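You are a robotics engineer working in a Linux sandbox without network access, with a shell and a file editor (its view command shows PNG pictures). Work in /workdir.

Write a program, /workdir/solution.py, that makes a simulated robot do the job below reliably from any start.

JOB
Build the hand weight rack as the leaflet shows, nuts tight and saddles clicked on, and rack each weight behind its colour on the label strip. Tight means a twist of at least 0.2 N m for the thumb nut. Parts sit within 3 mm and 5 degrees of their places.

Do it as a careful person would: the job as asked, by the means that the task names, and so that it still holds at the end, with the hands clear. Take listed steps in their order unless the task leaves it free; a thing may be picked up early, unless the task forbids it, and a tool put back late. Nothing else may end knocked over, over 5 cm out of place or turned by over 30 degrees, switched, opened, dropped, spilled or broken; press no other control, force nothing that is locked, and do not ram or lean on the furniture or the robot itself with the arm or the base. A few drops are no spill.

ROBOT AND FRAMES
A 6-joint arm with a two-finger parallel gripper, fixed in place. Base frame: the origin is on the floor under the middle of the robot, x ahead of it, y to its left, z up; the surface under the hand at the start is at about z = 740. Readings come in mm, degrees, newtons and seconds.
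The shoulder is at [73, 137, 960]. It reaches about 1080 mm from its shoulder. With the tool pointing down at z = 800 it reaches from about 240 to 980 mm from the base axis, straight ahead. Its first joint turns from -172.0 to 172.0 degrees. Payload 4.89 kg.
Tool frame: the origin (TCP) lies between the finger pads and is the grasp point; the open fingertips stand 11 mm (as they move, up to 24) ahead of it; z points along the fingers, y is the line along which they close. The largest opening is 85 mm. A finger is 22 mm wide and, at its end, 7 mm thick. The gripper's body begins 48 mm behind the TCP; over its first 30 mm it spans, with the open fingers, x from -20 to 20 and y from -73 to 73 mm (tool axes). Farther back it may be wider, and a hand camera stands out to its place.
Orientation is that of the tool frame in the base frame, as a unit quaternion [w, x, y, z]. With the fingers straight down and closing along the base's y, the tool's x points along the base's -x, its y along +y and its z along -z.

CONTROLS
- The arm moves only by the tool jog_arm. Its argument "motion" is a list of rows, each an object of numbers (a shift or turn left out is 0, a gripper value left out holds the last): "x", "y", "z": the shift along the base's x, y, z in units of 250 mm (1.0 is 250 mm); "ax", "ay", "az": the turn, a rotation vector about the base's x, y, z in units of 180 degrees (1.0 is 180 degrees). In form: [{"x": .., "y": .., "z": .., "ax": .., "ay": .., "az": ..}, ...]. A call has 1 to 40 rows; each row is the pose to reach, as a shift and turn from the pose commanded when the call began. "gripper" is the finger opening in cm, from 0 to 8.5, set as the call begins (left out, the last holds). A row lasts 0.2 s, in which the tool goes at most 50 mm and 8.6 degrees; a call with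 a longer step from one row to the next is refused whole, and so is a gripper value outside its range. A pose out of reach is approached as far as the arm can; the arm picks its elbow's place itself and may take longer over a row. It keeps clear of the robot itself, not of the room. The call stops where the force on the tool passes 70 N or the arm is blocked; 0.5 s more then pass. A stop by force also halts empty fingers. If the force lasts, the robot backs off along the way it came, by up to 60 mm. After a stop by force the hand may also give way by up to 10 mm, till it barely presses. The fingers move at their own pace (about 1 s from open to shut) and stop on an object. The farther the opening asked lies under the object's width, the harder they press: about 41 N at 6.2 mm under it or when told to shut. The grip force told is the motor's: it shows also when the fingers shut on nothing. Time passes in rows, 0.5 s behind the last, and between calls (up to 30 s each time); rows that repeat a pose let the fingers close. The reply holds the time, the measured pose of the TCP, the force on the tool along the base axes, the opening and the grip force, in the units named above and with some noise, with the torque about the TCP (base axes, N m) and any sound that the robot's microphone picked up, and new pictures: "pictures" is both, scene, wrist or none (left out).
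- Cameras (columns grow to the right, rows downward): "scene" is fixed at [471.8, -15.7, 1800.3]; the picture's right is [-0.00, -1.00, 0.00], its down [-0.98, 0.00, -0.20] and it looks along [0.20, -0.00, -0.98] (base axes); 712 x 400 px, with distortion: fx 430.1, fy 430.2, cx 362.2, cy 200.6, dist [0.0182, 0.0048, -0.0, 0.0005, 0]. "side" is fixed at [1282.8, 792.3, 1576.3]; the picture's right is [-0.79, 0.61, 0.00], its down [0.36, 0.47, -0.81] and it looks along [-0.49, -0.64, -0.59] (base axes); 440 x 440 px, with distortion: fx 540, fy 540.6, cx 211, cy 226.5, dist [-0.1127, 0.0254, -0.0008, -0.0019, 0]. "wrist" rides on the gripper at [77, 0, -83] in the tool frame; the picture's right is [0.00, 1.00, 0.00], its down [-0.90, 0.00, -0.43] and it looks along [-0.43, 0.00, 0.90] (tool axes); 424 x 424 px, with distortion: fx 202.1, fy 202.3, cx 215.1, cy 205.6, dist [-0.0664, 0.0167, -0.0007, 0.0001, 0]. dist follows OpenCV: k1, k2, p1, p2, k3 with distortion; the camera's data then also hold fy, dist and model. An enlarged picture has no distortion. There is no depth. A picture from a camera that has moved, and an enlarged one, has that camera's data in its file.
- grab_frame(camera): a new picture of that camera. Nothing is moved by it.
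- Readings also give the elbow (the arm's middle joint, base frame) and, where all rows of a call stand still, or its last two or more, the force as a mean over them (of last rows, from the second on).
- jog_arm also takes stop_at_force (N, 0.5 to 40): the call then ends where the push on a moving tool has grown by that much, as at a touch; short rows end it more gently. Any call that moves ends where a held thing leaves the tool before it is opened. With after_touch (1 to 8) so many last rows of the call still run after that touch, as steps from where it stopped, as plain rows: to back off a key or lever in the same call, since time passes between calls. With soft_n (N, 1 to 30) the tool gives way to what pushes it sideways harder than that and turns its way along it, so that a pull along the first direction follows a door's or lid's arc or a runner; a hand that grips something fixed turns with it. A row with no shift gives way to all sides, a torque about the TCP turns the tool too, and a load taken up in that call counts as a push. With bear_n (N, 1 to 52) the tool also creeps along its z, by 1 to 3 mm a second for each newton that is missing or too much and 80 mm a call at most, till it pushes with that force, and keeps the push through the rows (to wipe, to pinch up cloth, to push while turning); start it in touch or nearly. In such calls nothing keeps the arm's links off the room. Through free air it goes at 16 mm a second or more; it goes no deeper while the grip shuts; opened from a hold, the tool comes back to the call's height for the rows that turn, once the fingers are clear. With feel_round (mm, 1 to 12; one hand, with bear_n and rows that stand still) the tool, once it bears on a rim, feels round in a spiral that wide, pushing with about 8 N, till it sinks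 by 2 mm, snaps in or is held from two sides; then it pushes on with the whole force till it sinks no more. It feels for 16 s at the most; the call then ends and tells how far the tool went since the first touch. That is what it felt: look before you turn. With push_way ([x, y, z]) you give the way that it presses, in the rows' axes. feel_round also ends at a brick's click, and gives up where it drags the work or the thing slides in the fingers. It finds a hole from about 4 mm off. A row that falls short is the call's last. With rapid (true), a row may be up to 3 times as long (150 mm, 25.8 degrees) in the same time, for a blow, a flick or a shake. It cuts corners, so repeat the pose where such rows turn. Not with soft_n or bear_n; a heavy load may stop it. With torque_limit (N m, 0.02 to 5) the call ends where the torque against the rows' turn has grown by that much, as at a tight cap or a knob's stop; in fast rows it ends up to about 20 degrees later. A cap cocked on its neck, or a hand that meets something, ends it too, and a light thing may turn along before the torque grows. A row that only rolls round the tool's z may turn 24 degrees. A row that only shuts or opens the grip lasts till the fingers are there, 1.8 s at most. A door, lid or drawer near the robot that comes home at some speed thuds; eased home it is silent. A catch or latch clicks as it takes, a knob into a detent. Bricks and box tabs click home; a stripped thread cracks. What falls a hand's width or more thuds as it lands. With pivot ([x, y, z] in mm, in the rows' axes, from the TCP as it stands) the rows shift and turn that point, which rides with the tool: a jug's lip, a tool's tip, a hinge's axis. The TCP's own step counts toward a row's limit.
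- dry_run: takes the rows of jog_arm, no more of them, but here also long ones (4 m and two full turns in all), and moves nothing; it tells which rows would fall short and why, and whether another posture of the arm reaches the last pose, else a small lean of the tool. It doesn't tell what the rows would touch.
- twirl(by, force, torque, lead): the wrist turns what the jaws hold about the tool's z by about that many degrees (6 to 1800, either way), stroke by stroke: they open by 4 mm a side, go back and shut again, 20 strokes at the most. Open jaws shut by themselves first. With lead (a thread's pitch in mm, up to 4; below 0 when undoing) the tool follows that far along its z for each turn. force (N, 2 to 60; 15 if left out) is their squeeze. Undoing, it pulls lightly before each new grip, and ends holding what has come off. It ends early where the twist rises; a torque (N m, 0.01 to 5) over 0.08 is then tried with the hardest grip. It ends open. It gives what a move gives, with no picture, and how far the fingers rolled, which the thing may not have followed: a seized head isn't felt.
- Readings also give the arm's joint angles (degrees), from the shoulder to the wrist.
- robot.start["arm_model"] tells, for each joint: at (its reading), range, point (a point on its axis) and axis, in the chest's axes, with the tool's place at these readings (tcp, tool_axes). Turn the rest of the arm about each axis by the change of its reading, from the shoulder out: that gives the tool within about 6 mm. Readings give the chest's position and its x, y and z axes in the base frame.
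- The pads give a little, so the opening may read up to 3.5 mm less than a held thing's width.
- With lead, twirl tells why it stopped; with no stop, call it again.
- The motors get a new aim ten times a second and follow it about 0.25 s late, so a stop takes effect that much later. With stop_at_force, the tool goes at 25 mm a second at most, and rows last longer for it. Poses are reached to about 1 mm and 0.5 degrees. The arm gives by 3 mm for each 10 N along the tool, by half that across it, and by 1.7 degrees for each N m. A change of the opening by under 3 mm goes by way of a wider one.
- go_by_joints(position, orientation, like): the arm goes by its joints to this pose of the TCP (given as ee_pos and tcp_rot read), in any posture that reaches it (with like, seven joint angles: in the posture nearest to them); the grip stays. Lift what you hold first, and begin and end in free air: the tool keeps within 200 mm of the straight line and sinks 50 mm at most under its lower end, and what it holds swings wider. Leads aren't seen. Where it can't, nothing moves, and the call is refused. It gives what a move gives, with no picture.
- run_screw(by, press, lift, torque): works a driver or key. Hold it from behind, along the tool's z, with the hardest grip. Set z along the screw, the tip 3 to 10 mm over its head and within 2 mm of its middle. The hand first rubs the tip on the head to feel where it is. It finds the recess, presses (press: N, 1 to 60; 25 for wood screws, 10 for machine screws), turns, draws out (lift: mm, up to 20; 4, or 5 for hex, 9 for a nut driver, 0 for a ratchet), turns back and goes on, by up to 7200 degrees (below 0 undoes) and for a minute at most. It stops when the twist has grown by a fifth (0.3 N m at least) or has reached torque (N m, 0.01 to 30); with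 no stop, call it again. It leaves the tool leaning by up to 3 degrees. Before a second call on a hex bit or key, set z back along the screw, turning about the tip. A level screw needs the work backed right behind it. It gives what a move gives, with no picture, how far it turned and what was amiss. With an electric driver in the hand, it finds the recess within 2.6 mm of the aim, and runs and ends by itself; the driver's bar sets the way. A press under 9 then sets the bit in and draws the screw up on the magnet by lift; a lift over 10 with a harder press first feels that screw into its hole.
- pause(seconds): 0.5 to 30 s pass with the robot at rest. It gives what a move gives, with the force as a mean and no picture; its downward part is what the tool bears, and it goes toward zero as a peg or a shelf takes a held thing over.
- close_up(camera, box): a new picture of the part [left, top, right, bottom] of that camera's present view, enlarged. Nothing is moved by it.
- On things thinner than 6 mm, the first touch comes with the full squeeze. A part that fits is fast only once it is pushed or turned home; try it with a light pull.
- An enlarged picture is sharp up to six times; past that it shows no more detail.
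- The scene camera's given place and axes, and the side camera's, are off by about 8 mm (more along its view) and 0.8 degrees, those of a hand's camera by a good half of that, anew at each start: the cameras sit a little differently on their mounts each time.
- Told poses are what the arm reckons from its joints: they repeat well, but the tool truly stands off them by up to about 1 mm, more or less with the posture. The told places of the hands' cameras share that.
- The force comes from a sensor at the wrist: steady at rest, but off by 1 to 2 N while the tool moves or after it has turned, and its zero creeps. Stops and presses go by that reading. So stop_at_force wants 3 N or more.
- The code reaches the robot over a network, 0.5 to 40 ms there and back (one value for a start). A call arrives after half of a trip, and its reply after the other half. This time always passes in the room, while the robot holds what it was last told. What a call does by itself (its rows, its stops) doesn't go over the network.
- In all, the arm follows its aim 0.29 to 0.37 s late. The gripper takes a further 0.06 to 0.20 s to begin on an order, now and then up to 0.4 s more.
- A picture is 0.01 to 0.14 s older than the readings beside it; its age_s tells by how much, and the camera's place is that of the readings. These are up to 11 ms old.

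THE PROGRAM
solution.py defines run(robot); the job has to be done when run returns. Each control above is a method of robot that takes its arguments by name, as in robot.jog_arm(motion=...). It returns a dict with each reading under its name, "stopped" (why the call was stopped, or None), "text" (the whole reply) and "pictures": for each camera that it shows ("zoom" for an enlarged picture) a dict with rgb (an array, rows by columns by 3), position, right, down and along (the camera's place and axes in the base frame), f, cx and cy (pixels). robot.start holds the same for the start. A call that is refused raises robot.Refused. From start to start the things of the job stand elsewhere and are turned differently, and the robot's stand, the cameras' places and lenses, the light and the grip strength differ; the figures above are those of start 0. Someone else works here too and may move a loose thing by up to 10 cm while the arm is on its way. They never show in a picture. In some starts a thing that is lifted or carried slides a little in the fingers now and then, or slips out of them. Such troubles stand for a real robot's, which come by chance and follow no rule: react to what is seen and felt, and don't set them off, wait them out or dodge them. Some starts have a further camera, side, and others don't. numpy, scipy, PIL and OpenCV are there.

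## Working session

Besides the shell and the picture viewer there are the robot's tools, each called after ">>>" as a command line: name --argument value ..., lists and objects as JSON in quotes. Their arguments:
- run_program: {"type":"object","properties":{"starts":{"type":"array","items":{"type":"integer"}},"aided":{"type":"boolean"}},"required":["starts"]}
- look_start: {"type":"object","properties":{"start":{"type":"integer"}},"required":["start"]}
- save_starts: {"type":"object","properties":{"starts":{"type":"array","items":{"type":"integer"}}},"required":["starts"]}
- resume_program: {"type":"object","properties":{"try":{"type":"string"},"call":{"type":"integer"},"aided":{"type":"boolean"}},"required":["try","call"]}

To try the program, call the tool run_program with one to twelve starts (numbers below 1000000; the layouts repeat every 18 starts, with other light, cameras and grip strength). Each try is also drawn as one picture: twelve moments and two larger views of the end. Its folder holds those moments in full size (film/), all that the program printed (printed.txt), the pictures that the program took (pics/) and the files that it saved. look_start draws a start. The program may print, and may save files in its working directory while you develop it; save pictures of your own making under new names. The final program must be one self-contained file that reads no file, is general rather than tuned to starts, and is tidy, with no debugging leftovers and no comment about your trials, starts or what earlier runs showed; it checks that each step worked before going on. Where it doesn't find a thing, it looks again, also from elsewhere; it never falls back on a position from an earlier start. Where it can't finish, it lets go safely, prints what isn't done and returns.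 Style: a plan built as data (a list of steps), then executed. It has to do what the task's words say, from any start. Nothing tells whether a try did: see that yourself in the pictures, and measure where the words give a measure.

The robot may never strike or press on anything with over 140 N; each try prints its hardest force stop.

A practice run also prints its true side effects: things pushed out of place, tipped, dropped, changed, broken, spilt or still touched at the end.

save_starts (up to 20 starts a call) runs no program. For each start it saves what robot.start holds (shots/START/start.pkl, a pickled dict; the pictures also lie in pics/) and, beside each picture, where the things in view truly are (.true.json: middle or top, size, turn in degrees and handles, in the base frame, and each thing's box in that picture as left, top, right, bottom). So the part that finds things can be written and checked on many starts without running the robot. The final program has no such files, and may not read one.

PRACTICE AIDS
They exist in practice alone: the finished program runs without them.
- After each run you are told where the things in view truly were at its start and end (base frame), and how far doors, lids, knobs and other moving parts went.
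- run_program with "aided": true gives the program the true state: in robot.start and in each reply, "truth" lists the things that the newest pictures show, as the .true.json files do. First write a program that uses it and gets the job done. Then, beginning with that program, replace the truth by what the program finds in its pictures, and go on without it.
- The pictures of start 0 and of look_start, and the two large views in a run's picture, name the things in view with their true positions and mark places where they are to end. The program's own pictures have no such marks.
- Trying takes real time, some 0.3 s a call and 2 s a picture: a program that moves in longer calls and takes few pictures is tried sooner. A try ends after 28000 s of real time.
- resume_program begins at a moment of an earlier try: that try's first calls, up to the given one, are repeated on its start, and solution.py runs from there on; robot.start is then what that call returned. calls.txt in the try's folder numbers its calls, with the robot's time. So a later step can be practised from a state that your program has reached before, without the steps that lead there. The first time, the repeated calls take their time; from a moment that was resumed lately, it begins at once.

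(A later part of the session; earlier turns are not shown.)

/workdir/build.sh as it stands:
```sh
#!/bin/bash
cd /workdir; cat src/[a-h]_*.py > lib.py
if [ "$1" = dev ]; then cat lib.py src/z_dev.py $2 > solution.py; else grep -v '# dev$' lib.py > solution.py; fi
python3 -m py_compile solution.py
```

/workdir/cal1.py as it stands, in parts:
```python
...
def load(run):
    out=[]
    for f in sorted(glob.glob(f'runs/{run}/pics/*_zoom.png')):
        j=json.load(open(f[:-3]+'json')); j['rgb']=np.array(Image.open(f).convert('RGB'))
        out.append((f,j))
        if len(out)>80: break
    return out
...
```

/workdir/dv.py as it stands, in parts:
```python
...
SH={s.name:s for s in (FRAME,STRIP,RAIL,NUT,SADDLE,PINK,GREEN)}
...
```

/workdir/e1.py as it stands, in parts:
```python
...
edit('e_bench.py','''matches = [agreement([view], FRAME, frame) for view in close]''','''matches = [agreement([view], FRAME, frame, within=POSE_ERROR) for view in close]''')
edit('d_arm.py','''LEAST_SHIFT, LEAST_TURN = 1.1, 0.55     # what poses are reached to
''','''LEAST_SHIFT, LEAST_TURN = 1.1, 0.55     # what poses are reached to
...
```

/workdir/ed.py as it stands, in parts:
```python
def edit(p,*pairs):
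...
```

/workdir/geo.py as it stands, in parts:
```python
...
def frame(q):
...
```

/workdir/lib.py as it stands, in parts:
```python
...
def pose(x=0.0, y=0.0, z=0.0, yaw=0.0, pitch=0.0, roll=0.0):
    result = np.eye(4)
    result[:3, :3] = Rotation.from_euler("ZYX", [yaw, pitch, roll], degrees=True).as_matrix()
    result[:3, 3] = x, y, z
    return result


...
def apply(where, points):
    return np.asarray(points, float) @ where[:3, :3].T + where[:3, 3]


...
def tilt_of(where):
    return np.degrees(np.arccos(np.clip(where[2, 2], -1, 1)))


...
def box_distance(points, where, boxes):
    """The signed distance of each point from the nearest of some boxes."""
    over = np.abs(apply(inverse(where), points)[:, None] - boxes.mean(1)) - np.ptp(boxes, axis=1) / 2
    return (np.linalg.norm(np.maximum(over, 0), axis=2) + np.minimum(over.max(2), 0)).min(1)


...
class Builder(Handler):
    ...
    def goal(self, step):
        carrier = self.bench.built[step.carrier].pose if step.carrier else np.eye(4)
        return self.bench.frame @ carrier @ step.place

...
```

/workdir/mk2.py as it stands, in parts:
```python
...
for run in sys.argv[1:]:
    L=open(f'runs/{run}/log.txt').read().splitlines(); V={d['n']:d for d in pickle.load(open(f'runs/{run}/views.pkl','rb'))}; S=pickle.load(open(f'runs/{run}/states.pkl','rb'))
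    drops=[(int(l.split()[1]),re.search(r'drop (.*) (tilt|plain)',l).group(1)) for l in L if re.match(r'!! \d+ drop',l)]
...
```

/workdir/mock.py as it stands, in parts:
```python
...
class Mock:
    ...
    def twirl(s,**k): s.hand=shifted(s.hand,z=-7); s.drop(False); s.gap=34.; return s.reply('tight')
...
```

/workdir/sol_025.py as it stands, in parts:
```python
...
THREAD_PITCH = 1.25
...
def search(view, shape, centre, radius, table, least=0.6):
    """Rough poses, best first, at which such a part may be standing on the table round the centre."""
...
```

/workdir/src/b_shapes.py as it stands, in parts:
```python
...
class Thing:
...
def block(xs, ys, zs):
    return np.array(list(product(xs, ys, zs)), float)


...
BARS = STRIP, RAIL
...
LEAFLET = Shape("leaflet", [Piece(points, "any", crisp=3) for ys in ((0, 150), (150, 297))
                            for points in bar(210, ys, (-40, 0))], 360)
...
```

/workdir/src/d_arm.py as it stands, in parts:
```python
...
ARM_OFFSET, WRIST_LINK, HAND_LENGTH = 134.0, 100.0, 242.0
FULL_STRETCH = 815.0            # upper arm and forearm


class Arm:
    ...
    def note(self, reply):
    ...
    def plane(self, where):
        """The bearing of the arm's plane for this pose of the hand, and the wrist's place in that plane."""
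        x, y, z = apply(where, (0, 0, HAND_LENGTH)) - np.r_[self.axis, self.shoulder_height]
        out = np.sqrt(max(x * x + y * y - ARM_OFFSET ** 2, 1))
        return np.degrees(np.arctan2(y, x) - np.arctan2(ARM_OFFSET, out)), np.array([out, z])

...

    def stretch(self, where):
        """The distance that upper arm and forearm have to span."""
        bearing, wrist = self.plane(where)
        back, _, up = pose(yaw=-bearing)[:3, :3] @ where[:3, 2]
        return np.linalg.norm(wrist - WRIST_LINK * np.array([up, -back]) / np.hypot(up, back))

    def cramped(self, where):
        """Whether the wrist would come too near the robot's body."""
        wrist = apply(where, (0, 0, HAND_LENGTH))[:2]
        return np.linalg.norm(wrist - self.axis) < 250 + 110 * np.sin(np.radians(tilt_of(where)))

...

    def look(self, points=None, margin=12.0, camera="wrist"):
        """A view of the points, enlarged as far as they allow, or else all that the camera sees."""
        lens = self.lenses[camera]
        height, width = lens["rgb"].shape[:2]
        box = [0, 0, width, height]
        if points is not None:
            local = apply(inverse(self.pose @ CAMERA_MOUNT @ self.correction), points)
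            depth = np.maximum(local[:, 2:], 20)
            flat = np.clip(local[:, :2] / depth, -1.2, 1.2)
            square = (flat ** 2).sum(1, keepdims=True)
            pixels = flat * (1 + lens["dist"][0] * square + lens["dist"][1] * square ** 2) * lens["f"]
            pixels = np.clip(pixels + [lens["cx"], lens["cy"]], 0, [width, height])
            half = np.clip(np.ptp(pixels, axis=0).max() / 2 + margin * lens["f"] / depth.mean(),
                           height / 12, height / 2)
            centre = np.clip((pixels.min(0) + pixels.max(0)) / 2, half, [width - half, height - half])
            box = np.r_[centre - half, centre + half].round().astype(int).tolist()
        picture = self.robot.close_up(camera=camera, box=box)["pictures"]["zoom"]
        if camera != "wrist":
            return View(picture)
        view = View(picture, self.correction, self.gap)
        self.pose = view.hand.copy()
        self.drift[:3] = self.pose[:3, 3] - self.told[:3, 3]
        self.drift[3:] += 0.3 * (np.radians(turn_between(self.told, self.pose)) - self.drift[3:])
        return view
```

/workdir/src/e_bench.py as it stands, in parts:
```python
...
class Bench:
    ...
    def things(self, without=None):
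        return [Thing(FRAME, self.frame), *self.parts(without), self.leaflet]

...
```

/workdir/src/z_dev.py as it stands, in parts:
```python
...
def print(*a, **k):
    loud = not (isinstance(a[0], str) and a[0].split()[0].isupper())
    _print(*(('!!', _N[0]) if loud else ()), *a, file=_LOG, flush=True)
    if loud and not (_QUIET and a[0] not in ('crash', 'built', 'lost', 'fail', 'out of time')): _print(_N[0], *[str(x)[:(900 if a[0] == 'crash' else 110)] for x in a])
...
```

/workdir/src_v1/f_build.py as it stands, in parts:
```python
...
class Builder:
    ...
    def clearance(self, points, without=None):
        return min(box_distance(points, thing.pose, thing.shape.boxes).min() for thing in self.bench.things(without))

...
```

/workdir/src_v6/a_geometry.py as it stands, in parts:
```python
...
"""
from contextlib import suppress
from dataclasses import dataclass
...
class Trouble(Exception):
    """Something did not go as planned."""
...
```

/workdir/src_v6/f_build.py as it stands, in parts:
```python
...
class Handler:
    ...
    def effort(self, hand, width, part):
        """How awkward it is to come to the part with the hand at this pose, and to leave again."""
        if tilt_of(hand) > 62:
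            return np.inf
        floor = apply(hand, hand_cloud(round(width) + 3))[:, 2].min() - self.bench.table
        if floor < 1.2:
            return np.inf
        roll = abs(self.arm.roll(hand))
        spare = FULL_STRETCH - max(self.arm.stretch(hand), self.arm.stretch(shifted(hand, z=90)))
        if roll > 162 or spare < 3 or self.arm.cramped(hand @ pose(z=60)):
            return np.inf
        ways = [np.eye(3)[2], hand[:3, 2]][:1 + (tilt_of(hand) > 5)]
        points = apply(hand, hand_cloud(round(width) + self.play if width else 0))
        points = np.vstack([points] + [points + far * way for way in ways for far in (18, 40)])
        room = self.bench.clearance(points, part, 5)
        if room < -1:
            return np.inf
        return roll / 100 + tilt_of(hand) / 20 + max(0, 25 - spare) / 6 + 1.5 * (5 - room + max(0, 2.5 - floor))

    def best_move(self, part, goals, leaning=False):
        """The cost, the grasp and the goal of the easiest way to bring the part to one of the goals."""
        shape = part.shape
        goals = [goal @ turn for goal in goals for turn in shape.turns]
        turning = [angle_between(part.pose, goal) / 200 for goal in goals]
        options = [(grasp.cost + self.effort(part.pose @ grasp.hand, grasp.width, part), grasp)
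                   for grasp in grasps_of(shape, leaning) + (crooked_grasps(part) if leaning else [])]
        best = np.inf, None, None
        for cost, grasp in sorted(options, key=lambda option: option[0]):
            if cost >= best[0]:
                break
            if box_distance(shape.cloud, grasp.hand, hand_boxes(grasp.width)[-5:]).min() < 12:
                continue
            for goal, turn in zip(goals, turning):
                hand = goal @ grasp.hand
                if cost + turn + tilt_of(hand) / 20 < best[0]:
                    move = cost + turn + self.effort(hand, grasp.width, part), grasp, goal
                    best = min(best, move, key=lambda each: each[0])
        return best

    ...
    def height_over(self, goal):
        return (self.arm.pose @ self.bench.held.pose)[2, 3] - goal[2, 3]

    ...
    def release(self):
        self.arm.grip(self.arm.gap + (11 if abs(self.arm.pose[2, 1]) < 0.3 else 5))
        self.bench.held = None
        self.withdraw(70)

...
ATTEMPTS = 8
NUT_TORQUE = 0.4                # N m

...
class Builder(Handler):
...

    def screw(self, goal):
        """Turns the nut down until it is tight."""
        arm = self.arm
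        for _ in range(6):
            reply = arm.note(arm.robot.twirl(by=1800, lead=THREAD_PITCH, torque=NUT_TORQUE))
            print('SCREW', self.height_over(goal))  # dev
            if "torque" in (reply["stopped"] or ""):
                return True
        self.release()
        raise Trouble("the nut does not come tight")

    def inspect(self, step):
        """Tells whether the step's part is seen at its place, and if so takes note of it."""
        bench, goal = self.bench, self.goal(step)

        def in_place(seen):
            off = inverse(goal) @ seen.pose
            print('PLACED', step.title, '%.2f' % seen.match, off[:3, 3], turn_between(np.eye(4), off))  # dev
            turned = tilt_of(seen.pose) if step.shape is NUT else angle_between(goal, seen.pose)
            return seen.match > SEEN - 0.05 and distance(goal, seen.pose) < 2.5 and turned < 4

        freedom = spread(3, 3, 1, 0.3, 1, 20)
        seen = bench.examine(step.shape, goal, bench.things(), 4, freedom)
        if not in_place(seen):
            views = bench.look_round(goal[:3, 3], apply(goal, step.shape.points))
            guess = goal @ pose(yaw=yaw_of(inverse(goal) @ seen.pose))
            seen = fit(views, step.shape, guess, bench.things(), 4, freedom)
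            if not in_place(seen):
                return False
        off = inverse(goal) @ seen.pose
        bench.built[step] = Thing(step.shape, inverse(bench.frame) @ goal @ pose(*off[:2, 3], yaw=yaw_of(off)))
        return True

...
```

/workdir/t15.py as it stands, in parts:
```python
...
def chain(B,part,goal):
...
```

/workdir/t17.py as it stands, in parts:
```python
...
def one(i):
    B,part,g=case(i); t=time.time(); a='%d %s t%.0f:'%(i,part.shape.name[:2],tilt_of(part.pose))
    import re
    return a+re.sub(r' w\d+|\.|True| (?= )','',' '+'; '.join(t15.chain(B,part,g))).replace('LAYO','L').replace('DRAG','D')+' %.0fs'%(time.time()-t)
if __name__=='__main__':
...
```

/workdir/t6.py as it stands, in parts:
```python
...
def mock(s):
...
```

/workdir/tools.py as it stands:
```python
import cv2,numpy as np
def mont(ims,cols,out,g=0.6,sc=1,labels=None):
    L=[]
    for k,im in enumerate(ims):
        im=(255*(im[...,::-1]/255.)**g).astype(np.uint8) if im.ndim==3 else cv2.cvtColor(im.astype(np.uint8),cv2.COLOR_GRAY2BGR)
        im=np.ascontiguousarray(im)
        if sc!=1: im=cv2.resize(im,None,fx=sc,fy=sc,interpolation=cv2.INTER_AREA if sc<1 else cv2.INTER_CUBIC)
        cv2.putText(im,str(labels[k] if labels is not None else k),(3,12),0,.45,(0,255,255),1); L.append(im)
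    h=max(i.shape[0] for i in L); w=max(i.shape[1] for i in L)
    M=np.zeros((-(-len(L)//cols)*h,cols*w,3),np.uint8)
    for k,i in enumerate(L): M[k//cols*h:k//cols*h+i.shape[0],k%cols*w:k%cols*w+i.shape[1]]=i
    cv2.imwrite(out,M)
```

```bash
cd /workdir && grep -n -B1 -A1 twirl runs/026_start267/calls.txt | tr '\n' ';'; echo; for r in runs/02[456]_*; do echo -n "${r: -3}: "; awk '{if($4=="twirl") printf "%d(%.0f) ", $1, $2-t; t=$2}' $r/calls.txt; echo; done
cat > solution.py <<'EOF'
def run(robot):
    s = robot.start
    print(s['ee_pos'], s['finger_gap'], s['gripper_force'], s['contact_force'], s['ft_torque'], s['joint angles'])
    for k in range(6):
        r = robot.twirl(by=1800, lead=1.25, torque=0.4)
        print([l for l in r['text'].splitlines() if not l.startswith(('chest', 'elbow', 'tcp_rot'))], r['stopped'])
EOF
```

```text
214-214 228.8 s jog_arm;215:215 294.8 s twirl;216:216 357.4 s twirl;217:217 395.2 s twirl;218:218 458.3 s twirl;219-219 459.5 s jog_arm;--;247-247 500.6 s jog_arm;248:248 567.6 s twirl;249:249 631.1 s twirl;250:250 682.8 s twirl;251:251 733.4 s twirl;252:252 762.7 s twirl;253:253 790.6 s twirl;254-254 791.6 s jog_arm;
244: 216(70) 217(65) 218(35) 247(70) 248(65) 249(36) 
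245: 230(66) 231(63) 232(37) 262(68) 263(63) 264(26) 
246: 214(68) 215(64) 216(28) 247(70) 248(66) 249(27) 
247: 213(69) 214(66) 215(26) 241(69) 242(66) 243(28) 
248: 229(70) 230(65) 231(26) 258(68) 259(66) 260(38) 
249: 234(66) 235(63) 236(35) 266(68) 267(64) 268(24) 
250: 217(66) 218(62) 219(65) 249(66) 250(62) 251(37) 
251: 223(68) 224(64) 225(27) 253(68) 254(67) 255(37) 
252: 
253: 296(68) 297(64) 298(35) 327(68) 328(64) 329(25) 
252: 228(65) 229(63) 230(34) 257(66) 258(62) 259(34) 
254: 235(70) 236(67) 237(28) 268(71) 269(66) 270(36) 
255: 214(69) 215(64) 216(25) 247(68) 248(65) 249(34) 
256: 233(69) 234(64) 235(36) 264(69) 265(65) 266(35) 
257: 234(67) 235(63) 236(27) 264(65) 265(64) 266(48) 
258: 263(71) 264(66) 265(36) 294(68) 295(65) 296(36) 
259: 225(70) 226(66) 227(26) 257(69) 258(68) 259(26) 
260: 217(67) 218(64) 219(35) 250(67) 251(65) 252(45) 
261: 226(68) 227(64) 228(25) 256(68) 257(63) 258(26) 
262: 213(69) 214(66) 215(35) 246(70) 247(66) 248(26) 
263: 217(71) 218(66) 219(36) 247(71) 248(67) 249(36) 
264: 218(69) 219(65) 220(28) 251(68) 252(66) 253(28) 
265: 225(68) 226(65) 227(25) 257(67) 258(64) 259(35) 
266: 450(68) 451(64) 452(35) 482(64) 483(64) 484(48) 
267: 215(66) 216(63) 217(38) 218(63) 248(67) 249(64) 250(52) 251(51) 252(29) 253(28) 
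268: 239(69) 240(66) 241(51) 270(68) 271(65) 272(38) 273(14) 
269: 224(70) 225(65) 226(26) 254(68) 255(66) 256(37) 
270: 224(66) 225(64) 226(27) 256(68) 257(63) 258(26) 
271: 214(67) 215(64) 216(27) 245(67) 246(64) 247(38) 
272: 249(66) 250(62) 251(26) 282(67) 283(62) 284(70) 
273: 235(70) 236(65) 237(26) 267(69) 268(65) 269(34) 
274: 227(67) 228(66) 229(35) 260(69) 261(65) 262(27) 
275: 269(68) 270(63) 271(25) 299(65) 300(64) 301(36) 
276: 222(66) 223(64) 224(35) 252(67) 253(64) 254(26) 
```

>>> resume_program --try "026_start267" --call 247

```text
start 267: the program ran to its end; ended at 753 s after 6 calls; force stops 0; side effects: none; picture: runs/027_start267/film.png
truly, at the start (base frame, mm): hand weight rack frame middle [707.0, -285.0, 780.0], turned -128.0 degrees; rack rail middle [592.0, -171.0, 751.0], turned -136.0 degrees; rack rail middle [555.0, -135.0, 751.0], turned -137.0 degrees; label strip middle [527.0, -92.0, 747.0], turned -136.0 degrees; vinyl hand weight middle [953.0, 37.0, 761.0], turned -13.0 degrees; vinyl hand weight middle [809.0, 185.0, 761.0], turned -34.0 degrees; vinyl hand weight middle [958.0, -120.0, 764.0], turned -44.0 degrees; vinyl hand weight middle [873.0, 109.0, 764.0], turned -41.0 degrees; thumb nut middle [791.0, 30.0, 749.0], turned -99.0 degrees; rack saddle middle [373.0, -285.0, 754.0], turned 70.0 degrees; rack saddle middle [440.0, -344.0, 754.0], turned -38.0 degrees; rack saddle middle [478.0, -414.0, 754.0], turned -135.0 degrees; rack saddle middle [598.0, -525.0, 754.0], turned -16.0 degrees; thumb nut middle [812.0, -27.0, 749.0], turned -132.0 degrees; rack saddle middle [293.0, -309.0, 754.0], turned -142.0 degrees; rack saddle middle [355.0, -419.0, 754.0], turned -116.0 degrees
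truly, at the end (base frame, mm): hand weight rack frame middle [707.0, -285.0, 780.0], turned -128.0 degrees; rack rail middle [762.0, -326.0, 801.0], turned -128.0 degrees; rack rail middle [680.0, -263.0, 801.0], turned -128.0 degrees; label strip middle [651.0, -242.0, 765.0], turned -128.0 degrees; vinyl hand weight middle [953.0, 37.0, 761.0], turned -13.0 degrees; vinyl hand weight middle [809.0, 185.0, 761.0], turned -34.0 degrees; vinyl hand weight middle [958.0, -120.0, 764.0], turned -44.0 degrees; vinyl hand weight middle [873.0, 109.0, 764.0], turned -41.0 degrees; thumb nut middle [784.0, -127.0, 815.0], turned -79.0 degrees; rack saddle middle [373.0, -285.0, 754.0], turned 70.0 degrees; rack saddle middle [440.0, -344.0, 754.0], turned -38.0 degrees; rack saddle middle [478.0, -414.0, 754.0], turned -135.0 degrees; rack saddle middle [598.0, -525.0, 754.0], turned -16.0 degrees; thumb nut middle [656.0, -463.0, 815.0], turned -80.0 degrees; rack saddle middle [293.0, -309.0, 754.0], turned -142.0 degrees; rack saddle middle [355.0, -419.0, 754.0], turned -116.0 degrees
[656.5, -462.8, 841.3] 25.5 19.6 [-1.0, 0.0, 0.4] [0.02, -0.07, 0.02] [-48.4, 43.9, 0.0, 74.0, 118.1, 88.8, -100.5]
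['time_s: 567.0', 'ee_pos: [656.0, -463.1, 838.3]', 'contact_force: [-0.5, 0.6, 2.1]', 'mean force: [-0.27, 0.94, 2.11]', 'ft_torque: [-0.05, -0.12, -0.05]', 'finger_gap: 38.8', 'gripper_force: 0.1', 'joint angles: [-48.4, 43.9, 0.0, 74.6, 119.2, 89.1, 150.1]', 'fingers rolled: 1150.0', 'strokes: 7'] None
['time_s: 630.6', 'ee_pos: [655.7, -463.0, 836.3]', 'contact_force: [-0.1, 0.3, 2.7]', 'mean force: [0.05, 0.6, 2.41]', 'ft_torque: [-0.01, -0.06, -0.05]', 'finger_gap: 38.8', 'gripper_force: 0.1', 'joint angles: [-48.4, 43.9, 0.0, 75.0, 119.8, 88.9, 149.6]', 'fingers rolled: 900.0', 'strokes: 6'] None
['time_s: 668.4', 'ee_pos: [656.2, -463.0, 836.1]', 'contact_force: [-0.8, 0.0, 1.3]', 'mean force: [-0.79, 0.1, 1.21]', 'ft_torque: [0.04, -0.15, -0.02]', 'finger_gap: 38.8', 'gripper_force: 0.0', 'joint angles: [-48.2, 44.0, 0.0, 74.9, 119.9, 89.6, 10.5]', 'fingers rolled: 182.0', 'strokes: 4', 'stopped: it turns too hard, or the strokes slip, at about 0.34 N m'] it turns too hard, or the strokes slip, at about 0.34 N m
['time_s: 696.3', 'ee_pos: [656.2, -463.1, 836.0]', 'contact_force: [-0.1, 0.4, 0.9]', 'mean force: [-0.05, 0.43, 1.4]', 'ft_torque: [-0.04, -0.04, -0.03]', 'finger_gap: 40.7', 'gripper_force: 0.0', 'joint angles: [-48.2, 43.9, 0.0, 75.1, 120.2, 89.6, 11.9]', 'fingers rolled: 148.0', 'strokes: 4', 'stopped: it turns too hard, or the strokes slip, at about 0.36 N m'] it turns too hard, or the strokes slip, at about 0.36 N m
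['time_s: 724.8', 'ee_pos: [655.9, -462.5, 836.5]', 'contact_force: [-0.1, 0.9, 0.9]', 'mean force: [-0.31, 0.57, 0.84]', 'ft_torque: [-0.09, -0.06, -0.03]', 'finger_gap: 40.7', 'gripper_force: 0.1', 'joint angles: [-48.2, 43.8, 0.0, 75.3, 120.3, 89.6, 13.0]', 'fingers rolled: 142.0', 'strokes: 4', 'stopped: it turns too hard, or the strokes slip, at about 0.33 N m'] it turns too hard, or the strokes slip, at about 0.33 N m
['time_s: 752.6', 'ee_pos: [656.4, -463.2, 837.0]', 'contact_force: [-0.4, 1.3, 1.1]', 'mean force: [-0.53, 1.07, 1.19]', 'ft_torque: [-0.16, -0.09, -0.04]', 'finger_gap: 40.7', 'gripper_force: 0.1', 'joint angles: [-48.1, 43.9, 0.0, 75.1, 120.2, 89.9, 13.2]', 'fingers rolled: 148.0', 'strokes: 4', 'stopped: the twist at the wrist rose to the torque asked for'] the twist at the wrist rose to the torque asked for
```

```bash
cd /workdir && for r in runs/0*_start*; do [ -f $r/log.txt ] && echo "${r##*start} $(grep "^CALL.*'gripper': 0.0" $r/log.txt | sed -n 's/.* gap \(2[3-7]\.[0-9]\) \([0-9.]*\).*/\2/p' | head -1)"; done | awk 'NF==2' | sort -u -k1,1n | sort -k2,2n | awk '{printf "%s:%s ",$1,$2}'; echo
cat > e5.py <<'EOF'
from ed import edit
edit('f_build.py',('''    def screw(self, goal):''','''    def inspect(self, step):'''),'''    def screw(self, goal):
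        """Turns the nut down until it is tight, with a good margin where the grip is strong enough for that."""
        reached = 0.0
        for _ in range(8):
            reached = max(reached, self.arm.twirl(THREAD_PITCH, 2 * TIGHT))
            print('SCREW', self.height_over(goal), reached)  # dev
            if reached >= 1.5 * TIGHT:
                break
        if reached < TIGHT:
            self.release()
            raise Trouble("the nut does not come tight")
        return True

''','NUT_TORQUE = 0.4                # N m','TIGHT = 0.2                     # N m')
edit('d_arm.py','''    def look(self, points=None''','''    def twirl(self, lead, torque):
        """Screws on for a while; tells the twist at which the turning stopped or the fingers slipped, or else 0."""
        reason = self.note(self.robot.twirl(by=1800, lead=lead, torque=torque))["stopped"] or ""
        if "torque asked for" in reason:
            return torque
        slip = re.search(r"at about (\\d+\\.\\d+) N m", reason)
        return float(slip[1]) if slip else 0.0

    def look(self, points=None''')
edit('a_geometry.py','from contextlib import suppress','import re\nfrom contextlib import suppress')
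EOF
python3 e5.py && ./build.sh && diff sol_025.py solution.py; grep -h "^CALL" runs/0{14,19,20,23}_*/log.txt | sed -n "s/.* gap [0-9.]* [0-9.]* \(.*\)/\1/p" | sed 's/-\?[0-9][0-9.]*/N/g' | cut -c1-200 | sort | uniq -c | sort -rn | head -24
```

```text
235:20.7 220:21.1 211:21.7 218:22.3 201:22.8 236:24.1 221:24.3 203:24.7 217:26.0 187:27.0 182:27.1 239:27.5 232:27.8 238:27.8 227:28.0 195:28.3 223:28.9 202:29.3 243:30.9 228:31.4 237:32.1 12:32.3 184:32.6 233:32.7 229:33.0 193:33.6 213:33.8 219:34.3 222:34.7 226:34.8 190:35.1 198:35.4 191:35.7 215:37.1 189:38.1 224:38.2 214:38.5 196:38.6 231:38.8 242:38.9 234:39.1 197:39.3 199:39.4 241:39.4 212:39.8 240:39.8 200:40.3 0:40.8 185:40.9 225:40.9 230:42.9 188:43.0 216:43.0 206:43.6 204:44.1 205:44.8 
7a8
> import re
962a964,971
>     def twirl(self, lead, torque):
>         """Screws on for a while; tells the twist at which the turning stopped or the fingers slipped, or else 0."""
>         reason = self.note(self.robot.twirl(by=1800, lead=lead, torque=torque))["stopped"] or ""
>         if "torque asked for" in reason:
>             return torque
>         slip = re.search(r"at about (\d+\.\d+) N m", reason)
>         return float(slip[1]) if slip else 0.0
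> 
1729c1738
< NUT_TORQUE = 0.4                # N m
---
> TIGHT = 0.2                     # N m
1815,1822c1824,1833
<         """Turns the nut down until it is tight."""
<         arm = self.arm
<         for _ in range(6):
<             reply = arm.note(arm.robot.twirl(by=1800, lead=THREAD_PITCH, torque=NUT_TORQUE))
<             if "torque" in (reply["stopped"] or ""):
<                 return True
<         self.release()
<         raise Trouble("the nut does not come tight")
---
>         """Turns the nut down until it is tight, with a good margin where the grip is strong enough for that."""
>         reached = 0.0
>         for _ in range(8):
>             reached = max(reached, self.arm.twirl(THREAD_PITCH, 2 * TIGHT))
>             if reached >= 1.5 * TIGHT:
>                 break
>         if reached < TIGHT:
>             self.release()
>             raise Trouble("the nut does not come tight")
>         return True
   4648  
   1527  ["out of reach, approached as far as the arm can: row N (row N: the arm would meet the robot's body; short by N mm and N degrees)"]
    695  ['hardest press of base, trunk or arm so far: N N']
    507 stopped in row N: TOUCH 
     74 stopped in row N: it sank and bears again, or is held from two sides; the commanded pose is now the measured one ['the tool went since the first touch: [N, N, N]']
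     69 stopped in row N: TOUCH ['heard: snap']
     52  ['fingers rolled: N', 'strokes: N']
     29 stopped in row N: it sank and bears again, or is held from two sides; the commanded pose is now the measured one ['the tool went since the first touch: [N, N, N]', 'heard: snap']
     26 the twist at the wrist rose to the torque asked for ['fingers rolled: N', 'strokes: N']
      8  ['the tool went since the first touch: [N, N, N]']
      6 stopped in row N: TOUCH ['heard: snap', 'hardest press of base, trunk or arm so far: N N']
      6 stopped in row N: TOUCH ['hardest press of base, trunk or arm so far: N N']
      6  ["out of reach, approached as far as the arm can: row N (row N: the arm would meet the robot's body; short by N mm and N degrees)", 'hardest press of base, trunk or arm so far: N N']
      5 stopped in row N: the held thing left the tool; the commanded pose is now the measured one 
      5  ['heard: thud']
      4  ['heard: snap']
      3  ["out of reach, approached as far as the arm can: row N (row N: the arm can't take that pose from this posture; short by N mm and N degrees)"]
      2 stopped in row N: it sank and bears again, or is held from two sides; the commanded pose is now the measured one ['the tool went since the first touch: [N, N, N]', 'hardest press of base, trunk or arm
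      2  ['hardest press of base, trunk or arm so far: N N', 'fingers rolled: N', 'strokes: N']
      1 the twist at the wrist rose to the torque asked for ['hardest press of base, trunk or arm so far: N N', 'fingers rolled: N', 'strokes: N']
      1 stopped in row N: the arm was blocked (forearm on something outside); the commanded pose is now the measured one ['the forearm leant on something, up to N N', 'hardest press of base, trunk or arm so f
      1 stopped in row N: it sank and bears again, or is held from two sides; the commanded pose is now the measured one ['the tool went since the first touch: [N, N, N]', 'heard: snap', 'hardest press of bas
      1  ['heard: thud, thud']
```

```bash
cd /workdir && grep -l "hardest press of base" runs/0*/log.txt; f=$(grep -l "forearm leant" runs/0{14,19,20,23}*/log.txt); grep -B14 "forearm leant" $f | grep -v ^FIT | cut -c1-330 | tail -8
```

```text
runs/020_start224/log.txt
JOG 500 settle move follow [895. -79. 769.] y-34 t21 by [1.1 0.  0. ] err [ 0.4  0.4 -0.2] [-0.04 -0.04  0.3 ] gap 32.0 F [-0.1, -0.1, 0.4]
CALL 501 jog_arm {'gripper': 0.0} t 947.7 [896.0, -79.0, 769.0] F [-0.2, -0.2, 0.3] M [0.03, -0.02, -0.04] gap 26.4 37.7  
JOG 501 pick_up clasp grip [895. -79. 769.] y-34 t21 by [0. 0. 0.] err [0. 0. 0.] [0. 0. 0.] gap 26.4 F [-0.2, -0.2, 0.3]
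CALL 503 jog_arm {'stop_at_force': 18} t 949.8 [895.9, -79.2, 789.0] F [0.1, 0.0, -0.6] M [0.01, -0.01, 0.01] gap 26.4 37.8  
JOG 503 take pick_up feel [895. -80. 789.] y-34 t21 by [ 0.  0. 20.] err [-0.1 -0.2  0. ] [ 0.07 -0.02  0.01] gap 26.4 F [0.1, 0.0, -0.6]
JOG 504 put_down travel follow [801. -84. 783.] y-165 t54 by [-93.96  -4.44  -6.6 ] err [-0.34  0.24  0.4 ] [ 0.01 -0.18 -0.12] gap 26.4 F [2.9, 2.0, -0.5]
JOG 505 put_down travel follow [793. -85. 782.] y-174 t60 by [-6.89 -0.58 -0.78] err [-0.71 -0.62 -0.42] [0.12 0.03 0.36] gap 26.4 F [3.3, 2.0, 0.1]
CALL 506 jog_arm {'stop_at_force': 6} t 960.4 [795.6, -84.7, 783.9] F [0.0, -0.2, -0.4] M [0.0, -0.05, 0.01] gap 26.4 37.3 stopped in row 11: the arm was blocked (forearm on something outside); the commanded pose is now the measured one ['the forearm leant on something, up to 80 N', 'hardest press of base, trunk or arm so far: 7
```

```bash
cd /workdir && export OMP_NUM_THREADS=1 && cp -r src src_v7 && cat > e6.py <<'EOF'
from ed import edit
edit('d_arm.py',('''    def stretch(self, where):''','''    def cramped(self, where):'''),'''    def forearm_end(self, where):
        """As plane, but with the place of the forearm's end."""
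        bearing, wrist = self.plane(where)
        back, _, up = pose(yaw=-bearing)[:3, :3] @ where[:3, 2]
        return bearing, wrist - WRIST_LINK * np.array([up, -back]) / np.hypot(up, back)

    def stretch(self, where):
        """The distance that upper arm and forearm have to span."""
        return np.linalg.norm(self.forearm_end(where)[1])

    def knuckle(self, where):
        """Points along the joint at the forearm's end, which hangs low when the hand leans far over."""
        bearing, (out, z) = self.forearm_end(where)
        return apply(pose(*self.axis, self.shoulder_height, bearing), block((out,), np.linspace(0, ARM_OFFSET, 4), (z,)))

''','''FULL_STRETCH = 815.0            # upper arm and forearm
''','''FULL_STRETCH = 815.0            # upper arm and forearm
KNUCKLE_RADIUS = 55.0
''')
edit('f_build.py','''        ways = [np.eye(3)[2], hand[:3, 2]][:1 + (tilt_of(hand) > 5)]
''','''        if tilt_of(hand) > 30 and self.bench.clearance(self.arm.knuckle(hand), part, KNUCKLE_RADIUS) < KNUCKLE_RADIUS:
            return np.inf
        ways = [np.eye(3)[2], hand[:3, 2]][:1 + (tilt_of(hand) > 5)]
''')
EOF
python3 e6.py; cat t17.py | head -40; grep -A4 "forearm leant" runs/020_start224/log.txt | grep ^JOG | cut -c1-200 | head -2; grep -B60 "forearm leant" runs/020_start224/log.txt | grep "LAYOUT\|IDENT" | cut -c1-200; python3 -c "
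import pickle; S=pickle.load(open('runs/020_start224/states.pkl','rb')); print([k for k in S if 440<k<520])"
```

```text
"""kinematic recovery chains for the logged small-part cases (small.pkl, poses/)"""
import t15, t6, lib
from sb import *
from multiprocessing import Pool
def case(i):
    c=C[i]; B=t6.mock(int(c['run'].split('start')[1])%18); b=B.bench; s=c['state']
    b.spots=[Thing(SH[n],np.array(p)) for n,p in s['spots']]; b.frame=np.array(s['frame']); b.table=b.frame[2,3]; b.leaflet=Thing(LEAFLET,np.array(s['leaflet']))
    b.loose=[Thing(SH[n],np.array(p)) for n,p in s['loose']]; b.built={B.plan[j]:Thing(B.plan[j].shape,np.array(p)) for j,p in s['built'].items()}
    part=Thing(SH[c['name']],pickle.load(open(f'poses/p{i}.pkl','rb'))); b.add(part)
    return B,part,B.goal([e for e in B.plan if e.shape is part.shape and e not in b.built][0])
def one(i):
    B,part,g=case(i); t=time.time(); a='%d %s t%.0f:'%(i,part.shape.name[:2],tilt_of(part.pose))
    import re
    return a+re.sub(r' w\d+|\.|True| (?= )','',' '+'; '.join(t15.chain(B,part,g))).replace('LAYO','L').replace('DRAG','D')+' %.0fs'%(time.time()-t)
if __name__=='__main__':
    for l in Pool(2).imap_unordered(one,[int(a) for a in sys.argv[1:]]): print(l[:170],flush=True)
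JOG 506 put_down lower feel [795. -85. 784.] y-174 t60 by [  0.     0.   -32.58] err [ 1.6  -0.1  34.88] [-0.24 -0.42 -0.  ] gap 26.4 F [0.0, -0.2, -0.4]
JOG 507 put_down release grip [795. -85. 784.] y-174 t60 by [0. 0. 0.] err [ 0.  -0.1  0.3] [0. 0. 0.] gap 37.2 F [-0.1, -0.2, 0.0]
IDENT thumb nut [481, 483, 485, 487] 0.57 [899.65 -85.11 749.79] up [ 0.16 -0.06 -0.99]
LAYOUT thumb nut 90
[457, 487]
```

```bash
cd /workdir && export OMP_NUM_THREADS=1 && ids=$(ls poses | sed 's/p\([0-9]*\).pkl/\1/' | sort -n | tr '\n' ' '); echo $ids; timeout 280 python3 t17.py $ids | sort -n > t17_before.txt; ./build.sh; cat > t18.py <<'EOF'
import t6,pickle,lib
from dv import *
s=pickle.load(open('runs/020_start224/states.pkl','rb'))[487]
B=t6.mock(224%18); b=B.bench
b.frame=np.array(s['frame']); b.table=b.frame[2,3]; b.leaflet=Thing(LEAFLET,np.array(s['leaflet']))
b.loose=[Thing(SH[n],np.array(p)) for n,p in s['loose']]; b.built={B.plan[j]:Thing(B.plan[j].shape,np.array(p)) for j,p in s['built'].items()}
for kw in (dict(pitch=60),dict(pitch=-60),dict(roll=60),dict(roll=-60)):
    h=pose(795,-85,784,-174,**kw); k=B.arm.knuckle(h)
    print(kw,k[[0,-1]].round(),sorted((round(box_distance(k,t.pose,t.shape.boxes).min()),t.shape.name) for t in b.things())[:2])
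EOF
python3 t18.py; grep -B1 -A3 "^CALL 506" runs/020_start224/log.txt | grep -o "joint.*" | head -2
```

```text
0 1 2 3 4 5 6 7 8 10 12 13 14 16 17 18 20 24 25 26 27 30 31 34
{'pitch': 60} [[ 477. -203.  822.]
 [ 536.  -82.  822.]] [(91, 'saddle'), (185, 'saddle')]
{'pitch': -60} [[ 925. -183.  990.]
 [ 953.  -52.  990.]] [(181, 'thumb nut'), (188, 'frame')]
{'roll': 60} [[673.  -9. 885.]
 [675. 125. 885.]] [(103, 'pink weight'), (164, 'green weight')]
{'roll': -60} [[ 689. -373.  977.]
 [ 757. -258.  977.]] [(164, 'rail'), (179, 'thumb nut')]
```

```bash
cd /workdir && grep -A6 "^CALL 506" runs/020_start224/log.txt | cut -c1-420 | grep -v FIT; ls runs/020_start224/film; grep -n "hardest press" runs/020_start224/log.txt | head -2 | cut -c1-60; cat > solution.py <<'EOF'
def run(robot):
    s = robot.start
    print(s['ee_pos'], s['tcp_rot'], s['joint angles'], s['elbow'], s.get('arm_model'))
EOF
```

```text
CALL 506 jog_arm {'stop_at_force': 6} t 960.4 [795.6, -84.7, 783.9] F [0.0, -0.2, -0.4] M [0.0, -0.05, 0.01] gap 26.4 37.3 stopped in row 11: the arm was blocked (forearm on something outside); the commanded pose is now the measured one ['the forearm leant on something, up to 80 N', 'hardest press of base, trunk or arm so far: 78 N']
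JOG 506 put_down lower feel [795. -85. 784.] y-174 t60 by [  0.     0.   -32.58] err [ 1.6  -0.1  34.88] [-0.24 -0.42 -0.  ] gap 26.4 F [0.0, -0.2, -0.4]
CALL 507 jog_arm {'gripper': 3.74} t 961.7 [795.6, -84.8, 784.2] F [-0.1, -0.2, 0.0] M [0.0, -0.02, 0.02] gap 37.2 0.1  ['hardest press of base, trunk or arm so far: 78 N']
JOG 507 put_down release grip [795. -85. 784.] y-174 t60 by [0. 0. 0.] err [ 0.  -0.1  0.3] [0. 0. 0.] gap 37.2 F [-0.1, -0.2, 0.0]
CALL 508 jog_arm {} t 963.6 [735.1, -86.4, 818.4] F [0.2, 0.3, -0.1] M [-0.01, 0.0, -0.03] gap 37.2 0.0  ['hardest press of base, trunk or arm so far: 78 N']
JOG 508 withdraw move follow [735. -87. 819.] y-174 t60 by [-60.68  -2.01  34.84] err [ 0.18  0.41 -0.64] [0. 0. 0.] gap 37.2 F [0.2, 0.3, -0.1]
CALL 509 jog_arm {} t 965.1 [734.1, -86.6, 929.9] F [-0.7, -0.1, -0.4] M [0.0, -0.11, 0.02] gap 37.2 0.0  ['hardest press of base, trunk or arm so far: 78 N']
00_0s.png
01_68s.png
02_151s.png
03_234s.png
04_400s.png
05_664s.png
06_1151s.png
07_1430s.png
08_1776s.png
09_2183s.png
10_2989s.png
11_3418s.png
794:CALL 506 jog_arm {'stop_at_force': 6} t 960.4 [795.6, -8
796:CALL 507 jog_arm {'gripper': 3.74} t 961.7 [795.6, -84.8
```

>>> resume_program --try "020_start224" --call 506 --aided true

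```text
start 224: the program ran to its end; ended at 960 s after 0 calls; force stops 0; side effects: hw knob1 is still touched; picture: runs/028_start224/film.png
truly, at the start (base frame, mm): hand weight rack frame middle [750.0, -333.0, 780.0], turned -132.0 degrees; rack rail middle [635.0, -239.0, 751.0], turned -135.0 degrees; rack rail middle [613.0, -195.0, 751.0], turned -135.0 degrees; label strip middle [535.0, -131.0, 747.0], turned -135.0 degrees; vinyl hand weight middle [947.0, -120.0, 761.0], turned -39.0 degrees; vinyl hand weight middle [746.0, 55.0, 761.0], turned -45.0 degrees; vinyl hand weight middle [1067.0, -171.0, 764.0], turned -32.0 degrees; vinyl hand weight middle [874.0, 40.0, 764.0], turned -50.0 degrees; thumb nut middle [761.0, -15.0, 749.0], turned -142.0 degrees; rack saddle middle [425.0, -291.0, 754.0], turned -87.0 degrees; rack saddle middle [465.0, -409.0, 754.0], turned -139.0 degrees; rack saddle middle [531.0, -469.0, 754.0], turned 62.0 degrees; rack saddle middle [621.0, -565.0, 754.0], turned -145.0 degrees; thumb nut middle [883.0, -93.0, 749.0], turned -154.0 degrees; rack saddle middle [363.0, -391.0, 754.0], turned -61.0 degrees; rack saddle middle [398.0, -472.0, 754.0], turned -173.0 degrees
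truly, at the end (base frame, mm): hand weight rack frame middle [750.0, -333.0, 780.0], turned -132.0 degrees; rack rail middle [801.0, -379.0, 801.0], turned -133.0 degrees; rack rail middle [724.0, -309.0, 801.0], turned -133.0 degrees; label strip middle [697.0, -285.0, 765.0], turned -132.0 degrees; vinyl hand weight middle [1014.0, -109.0, 761.0], turned -39.0 degrees; vinyl hand weight middle [746.0, 55.0, 761.0], turned -45.0 degrees; vinyl hand weight middle [1067.0, -171.0, 764.0], turned -32.0 degrees; vinyl hand weight middle [874.0, 40.0, 764.0], turned -50.0 degrees; thumb nut middle [840.0, -182.0, 815.0], turned -90.0 degrees; rack saddle middle [425.0, -291.0, 754.0], turned -87.0 degrees; rack saddle middle [465.0, -409.0, 754.0], turned -139.0 degrees; rack saddle middle [531.0, -469.0, 754.0], turned 62.0 degrees; rack saddle middle [621.0, -565.0, 754.0], turned -145.0 degrees; thumb nut middle [814.0, -84.0, 774.0], turned 102.0 degrees; rack saddle middle [363.0, -391.0, 754.0], turned -61.0 degrees; rack saddle middle [398.0, -472.0, 754.0], turned -173.0 degrees
[795.5, -84.7, 784.0] [0.009, 0.864, 0.044, 0.501] [-24.4, 56.2, 0.0, 107.6, 221.2, 67.4, 162.3] [384.2, -140.0, 1196.8] {'at': [-64.31, -0.95, 0.0, 106.59, 105.68, 90.0, -64.3], 'range': [[-170.0, 170.0], [-95.0, 112.0], [0.0, 0.0], [2.0, 164.0], [-66.0, 273.0], [-170.0, 170.0], [-175.0, 175.0]], 'point': [[60.0, 0.0, 0.0], [184.4, 59.8, 0.0], [184.4, 59.8, 0.0], [63.3, 9.4, 424.9], [226.9, -330.8, 319.2], [341.4, -275.7, 319.2], [384.7, -365.9, 219.3]], 'axis': [[0.0, 0.0, 1.0], [0.9011, 0.4335, 0.0], [0.0, 0.0, 0.0], [0.9011, 0.4335, 0.0], [-0.9011, -0.4335, 0.0], [-0.4335, 0.9011, -0.0006], [0.0003, -0.0006, -1.0]], 'slides': [False, False, False, False, False, False, False], 'tcp':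 [384.8, -366.0, 77.3], 'tool_axes': [[-1.0, 0.0001, -0.0003], [0.0001, 1.0, -0.0006], [0.0003, -0.0006, -1.0]]}
```

```bash
cd /workdir && export OMP_NUM_THREADS=1 && cat > e7.py <<'EOF'
from ed import edit
edit('d_arm.py',('''    def knuckle(self, where):''','''    def cramped(self, where):'''),'''    def knuckle(self, where):
        """The middles of balls round the joint at the forearm's end, which hangs low when the hand leans far over."""
        bearing, (out, z) = self.forearm_end(where)
        points = block((out,), np.linspace(0, ARM_OFFSET, 4), (z - KNUCKLE_DROP,))
        return apply(pose(*self.axis, self.shoulder_height, bearing), points)

''','KNUCKLE_RADIUS = 55.0','KNUCKLE_DROP, KNUCKLE_RADIUS = 35.0, 55.0')
edit('f_build.py','''        if tilt_of(hand) > 30 and self.bench.clearance(self.arm.knuckle(hand), part, KNUCKLE_RADIUS) < KNUCKLE_RADIUS:
            return np.inf
''','''        if tilt_of(hand) > 20 and not self.forearm_clears(hand):
            return np.inf
''','''    def best_move(self''','''    def forearm_clears(self, hand):
        points = self.arm.knuckle(hand)
        room = min(points[0, 2] - self.bench.table, self.bench.clearance(points, enough=KNUCKLE_RADIUS))
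        return room >= KNUCKLE_RADIUS

    def best_move(self''')
EOF
python3 e7.py; ./build.sh; ids=$(ls poses | sed 's/p\([0-9]*\).pkl/\1/' | sort -n | tr '\n' ' '); timeout 500 python3 t17.py $ids | sort -n > t17_after.txt; paste -d'\n' t17_before.txt t17_after.txt | cut -c1-130
```

```text
0 th t90: L 90 c2 t6/18; L 90 c0 t0/0; L 0 c18 t42/48; OK 23s
0 th t90: L 90 c2 t6/18; L 90 c0 t0/0; L 0 c18 t42/48; OK 32s
1 th t180: L 90 c17 t42/48; L 0 c18 t42/48; OK 37s
1 th t180: L 90 c17 t42/48; L 0 c18 t42/48; OK 45s
2 sa t81: L 0 c8 t45/36; OK 7s
2 sa t81: L 0 c8 t45/36; OK 10s
3 sa t91: L 0 c8 t61/30; OK 9s
3 sa t91: L 0 c9 t49/42; OK 9s
4 th t90: L 0 c11 t42/48; OK 11s
4 th t90: L 0 c11 t42/48; OK 10s
5 th t90: L 0 c12 t54/36; OK 27s
5 th t90: L 0 c12 t54/36; OK 32s
6 sa t0: OK 0s
6 sa t0: OK 0s
7 sa t90: L 0 c18 t54/36; OK 9s
7 sa t90: L 0 c18 t54/36; OK 11s
8 th t0: OK 0s
8 th t0: OK 0s
10 sa t90: L 0 c9 t30/60; OK 9s
10 sa t90: L 0 c9 t30/60; OK 11s
12 pi t13: L 0 c2 t20/12; OK 12s
12 pi t13: L 0 c2 t20/12; OK 22s
13 gr t57: D [ -64 -108 0]  10; L 0 c4 t46/16; OK 155s
13 gr t57: D [ -64 -108 0]  10; L 0 c4 t46/16; OK 219s
14 th t90: L 0 c12 t42/48; OK 12s
14 th t90: L 0 c12 t42/48; OK 18s
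16 th t0: OK 0s
16 th t0: OK 0s

18 th t180: L 90 c10 t30/60; L 0 c13 t36/54; OK 121s

20 sa t0: OK 0s

24 th t0: OK 0s

25 sa t90: L 90 c11 t0/0; L 0 c10 t42/48; OK 33s
```

```bash
cd /workdir && export OMP_NUM_THREADS=1 && tail -14 t15.py | cut -c1-220; cat > t19.py <<'EOF'
"""bar recoveries logged in full runs: does the planner still find a first move, and the same kind?"""
import t6,t15,pickle,glob,re,time,sys
from dv import *
from multiprocessing import Pool
def one(a):
    run,n=a; s=pickle.load(open(f'{run}/states.pkl','rb'))[n]
    B=t6.mock(int(run.split('start')[1])%18); b=B.bench
    b.spots=[Thing(SH[n],np.array(p)) for n,p in s['spots']]; b.frame=np.array(s['frame']); b.table=b.frame[2,3]; b.leaflet=Thing(LEAFLET,np.array(s['leaflet']))
    b.loose=[Thing(SH[n],np.array(p)) for n,p in s['loose']]; b.built={B.plan[j]:Thing(B.plan[j].shape,np.array(p)) for j,p in s['built'].items()}
    part=[p for p in b.loose if p.shape in BARS and tilt_of(p.pose)>2][0]; t0=tilt_of(part.pose)
    g=B.goal([e for e in B.plan if e.shape is part.shape and e not in b.built][0])
    return f'{run[-3:]} {n} {part.shape.name[:4]} t{t0:.0f}: '+re.sub(r' w\d+|\.|True| (?= )','','; '.join(t15.chain(B,part,g))).replace('LAYO','L')
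jobs=[]
for run in sorted(glob.glob('runs/019_start*')):
    last=-99
    for n,s in sorted(pickle.load(open(f'{run}/states.pkl','rb')).items()):
        if not s['held'] and any(k in('rail','label strip') and tilt_of(np.array(p))>2 for k,p in s['loose']):
            if n-last>70: jobs.append((run,n))
            last=n
print(len(jobs),flush=True)
for l in Pool(2).imap_unordered(one,jobs): print(l[:130],flush=True)
EOF
timeout 570 python3 t19.py
```

```text
def case(i):
    c=S[i]; sh=SH[c['name']]; V=[mk(v) for v in c['views']]; o=others(c); B=t6.mock(int(c['run'].split('start')[1])%18); b=B.bench
    st=pickle.load(open('runs/%s/states.pkl'%c['run'],'rb')); st=st[min(st)]
    b.spots=[Thing(SH[n],np.array(p)) for n,p in st['spots']]; b.frame=o[0].pose; b.table=b.frame[2,3]; b.leaflet=o[-1]
    b.loose=[t for t in o[1:-1] if not b.over_frame(t.middle)]; b.built={k:Thing(t.shape,inverse(b.frame)@t.pose) for k,t in enumerate(o[1:-1]) if b.over_frame(t.middle)}
    try: P=np.load('/tmp/id%d.npy'%i)
    except OSError: P=sh.settled(fit_tumbled_bar(V,sh,c['rough'],o,b.table).pose,b.table); np.save('/tmp/id%d.npy'%i,P)
    part=Thing(sh,P); b.add(part)
    return B,part,B.goal(B.plan[min(len(b.built),2) if sh is STRIP or b.built else 1])
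def one(i):
    B,part,g=case(i); t=time.time(); a='%d %s t%.0f y%.0f'%(i,part.shape.name[-4:],tilt_of(part.pose),apply(inverse(B.bench.facing),part.middle)[1])
    return a+' '+'; '.join(chain(B,part,g))+' %.0fs'%(time.time()-t)
if __name__=='__main__':
    for l in Pool(2).imap_unordered(one,[int(a) for a in sys.argv[1:]]): print(l,flush=True)
19
212 244 rail t90: DRAG [-17 -6 0]  3; L 46 c10 t0/44; DRAG [ 13 -13 0] False 4; OK
213 138 labe t137: DRAG [-20 22 0] False 5; DRAG [ 21 -22 0] False 12; L 180 c20 t13/30; DRAG [-4 18 0] False 4; TURN; OK
213 515 rail t90: L 46 c4 t0/44; OK
213 326 rail t144: DRAG [-17 17 0] False 7; L 108 c13 t3/39; L 46 c4 t0/44; OK
214 171 labe t90: L 46 c11 t30/51; OK
214 296 rail t90: L 46 c11 t30/51; OK
214 412 rail t90: L 46 c5 t15/46; OK
215 136 labe t90: L 46 c12 t30/51; OK
215 251 rail t90: L 46 c4 t0/44; OK
216 133 labe t180: TURN; OK
217 132 labe t90: L 46 c9 t0/44; OK
215 376 rail t144: DRAG [-12 3 0]  3; L 108 c19 t3/39; L 46 c4 t0/44; OK
217 428 rail t180: L 144 c5 t0/36; L 108 c10 t3/39; L 46 c3 t0/44; OK
218 241 rail t3: L 0 c1 t3/0; OK
217 249 rail t71: DRAG [-22 21 0] False 9; DRAG [-12 3 0]  4; DRAG [-9 8 0] False 2; DRAG [-6 1 0]  1; L 46 c15 t19/44; OK
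220 255 rail t90: L 46 c14 t30/51; OK
220 132 labe t90: L 46 c18 t0/44; OK
222 131 labe t138: L 180 c20 t12/30; TURN; OK
221 239 rail t90: DRAG [-20 22 0] False 9; DRAG [-3 12 0]  4; L 46 c4 t0/44; OK
```

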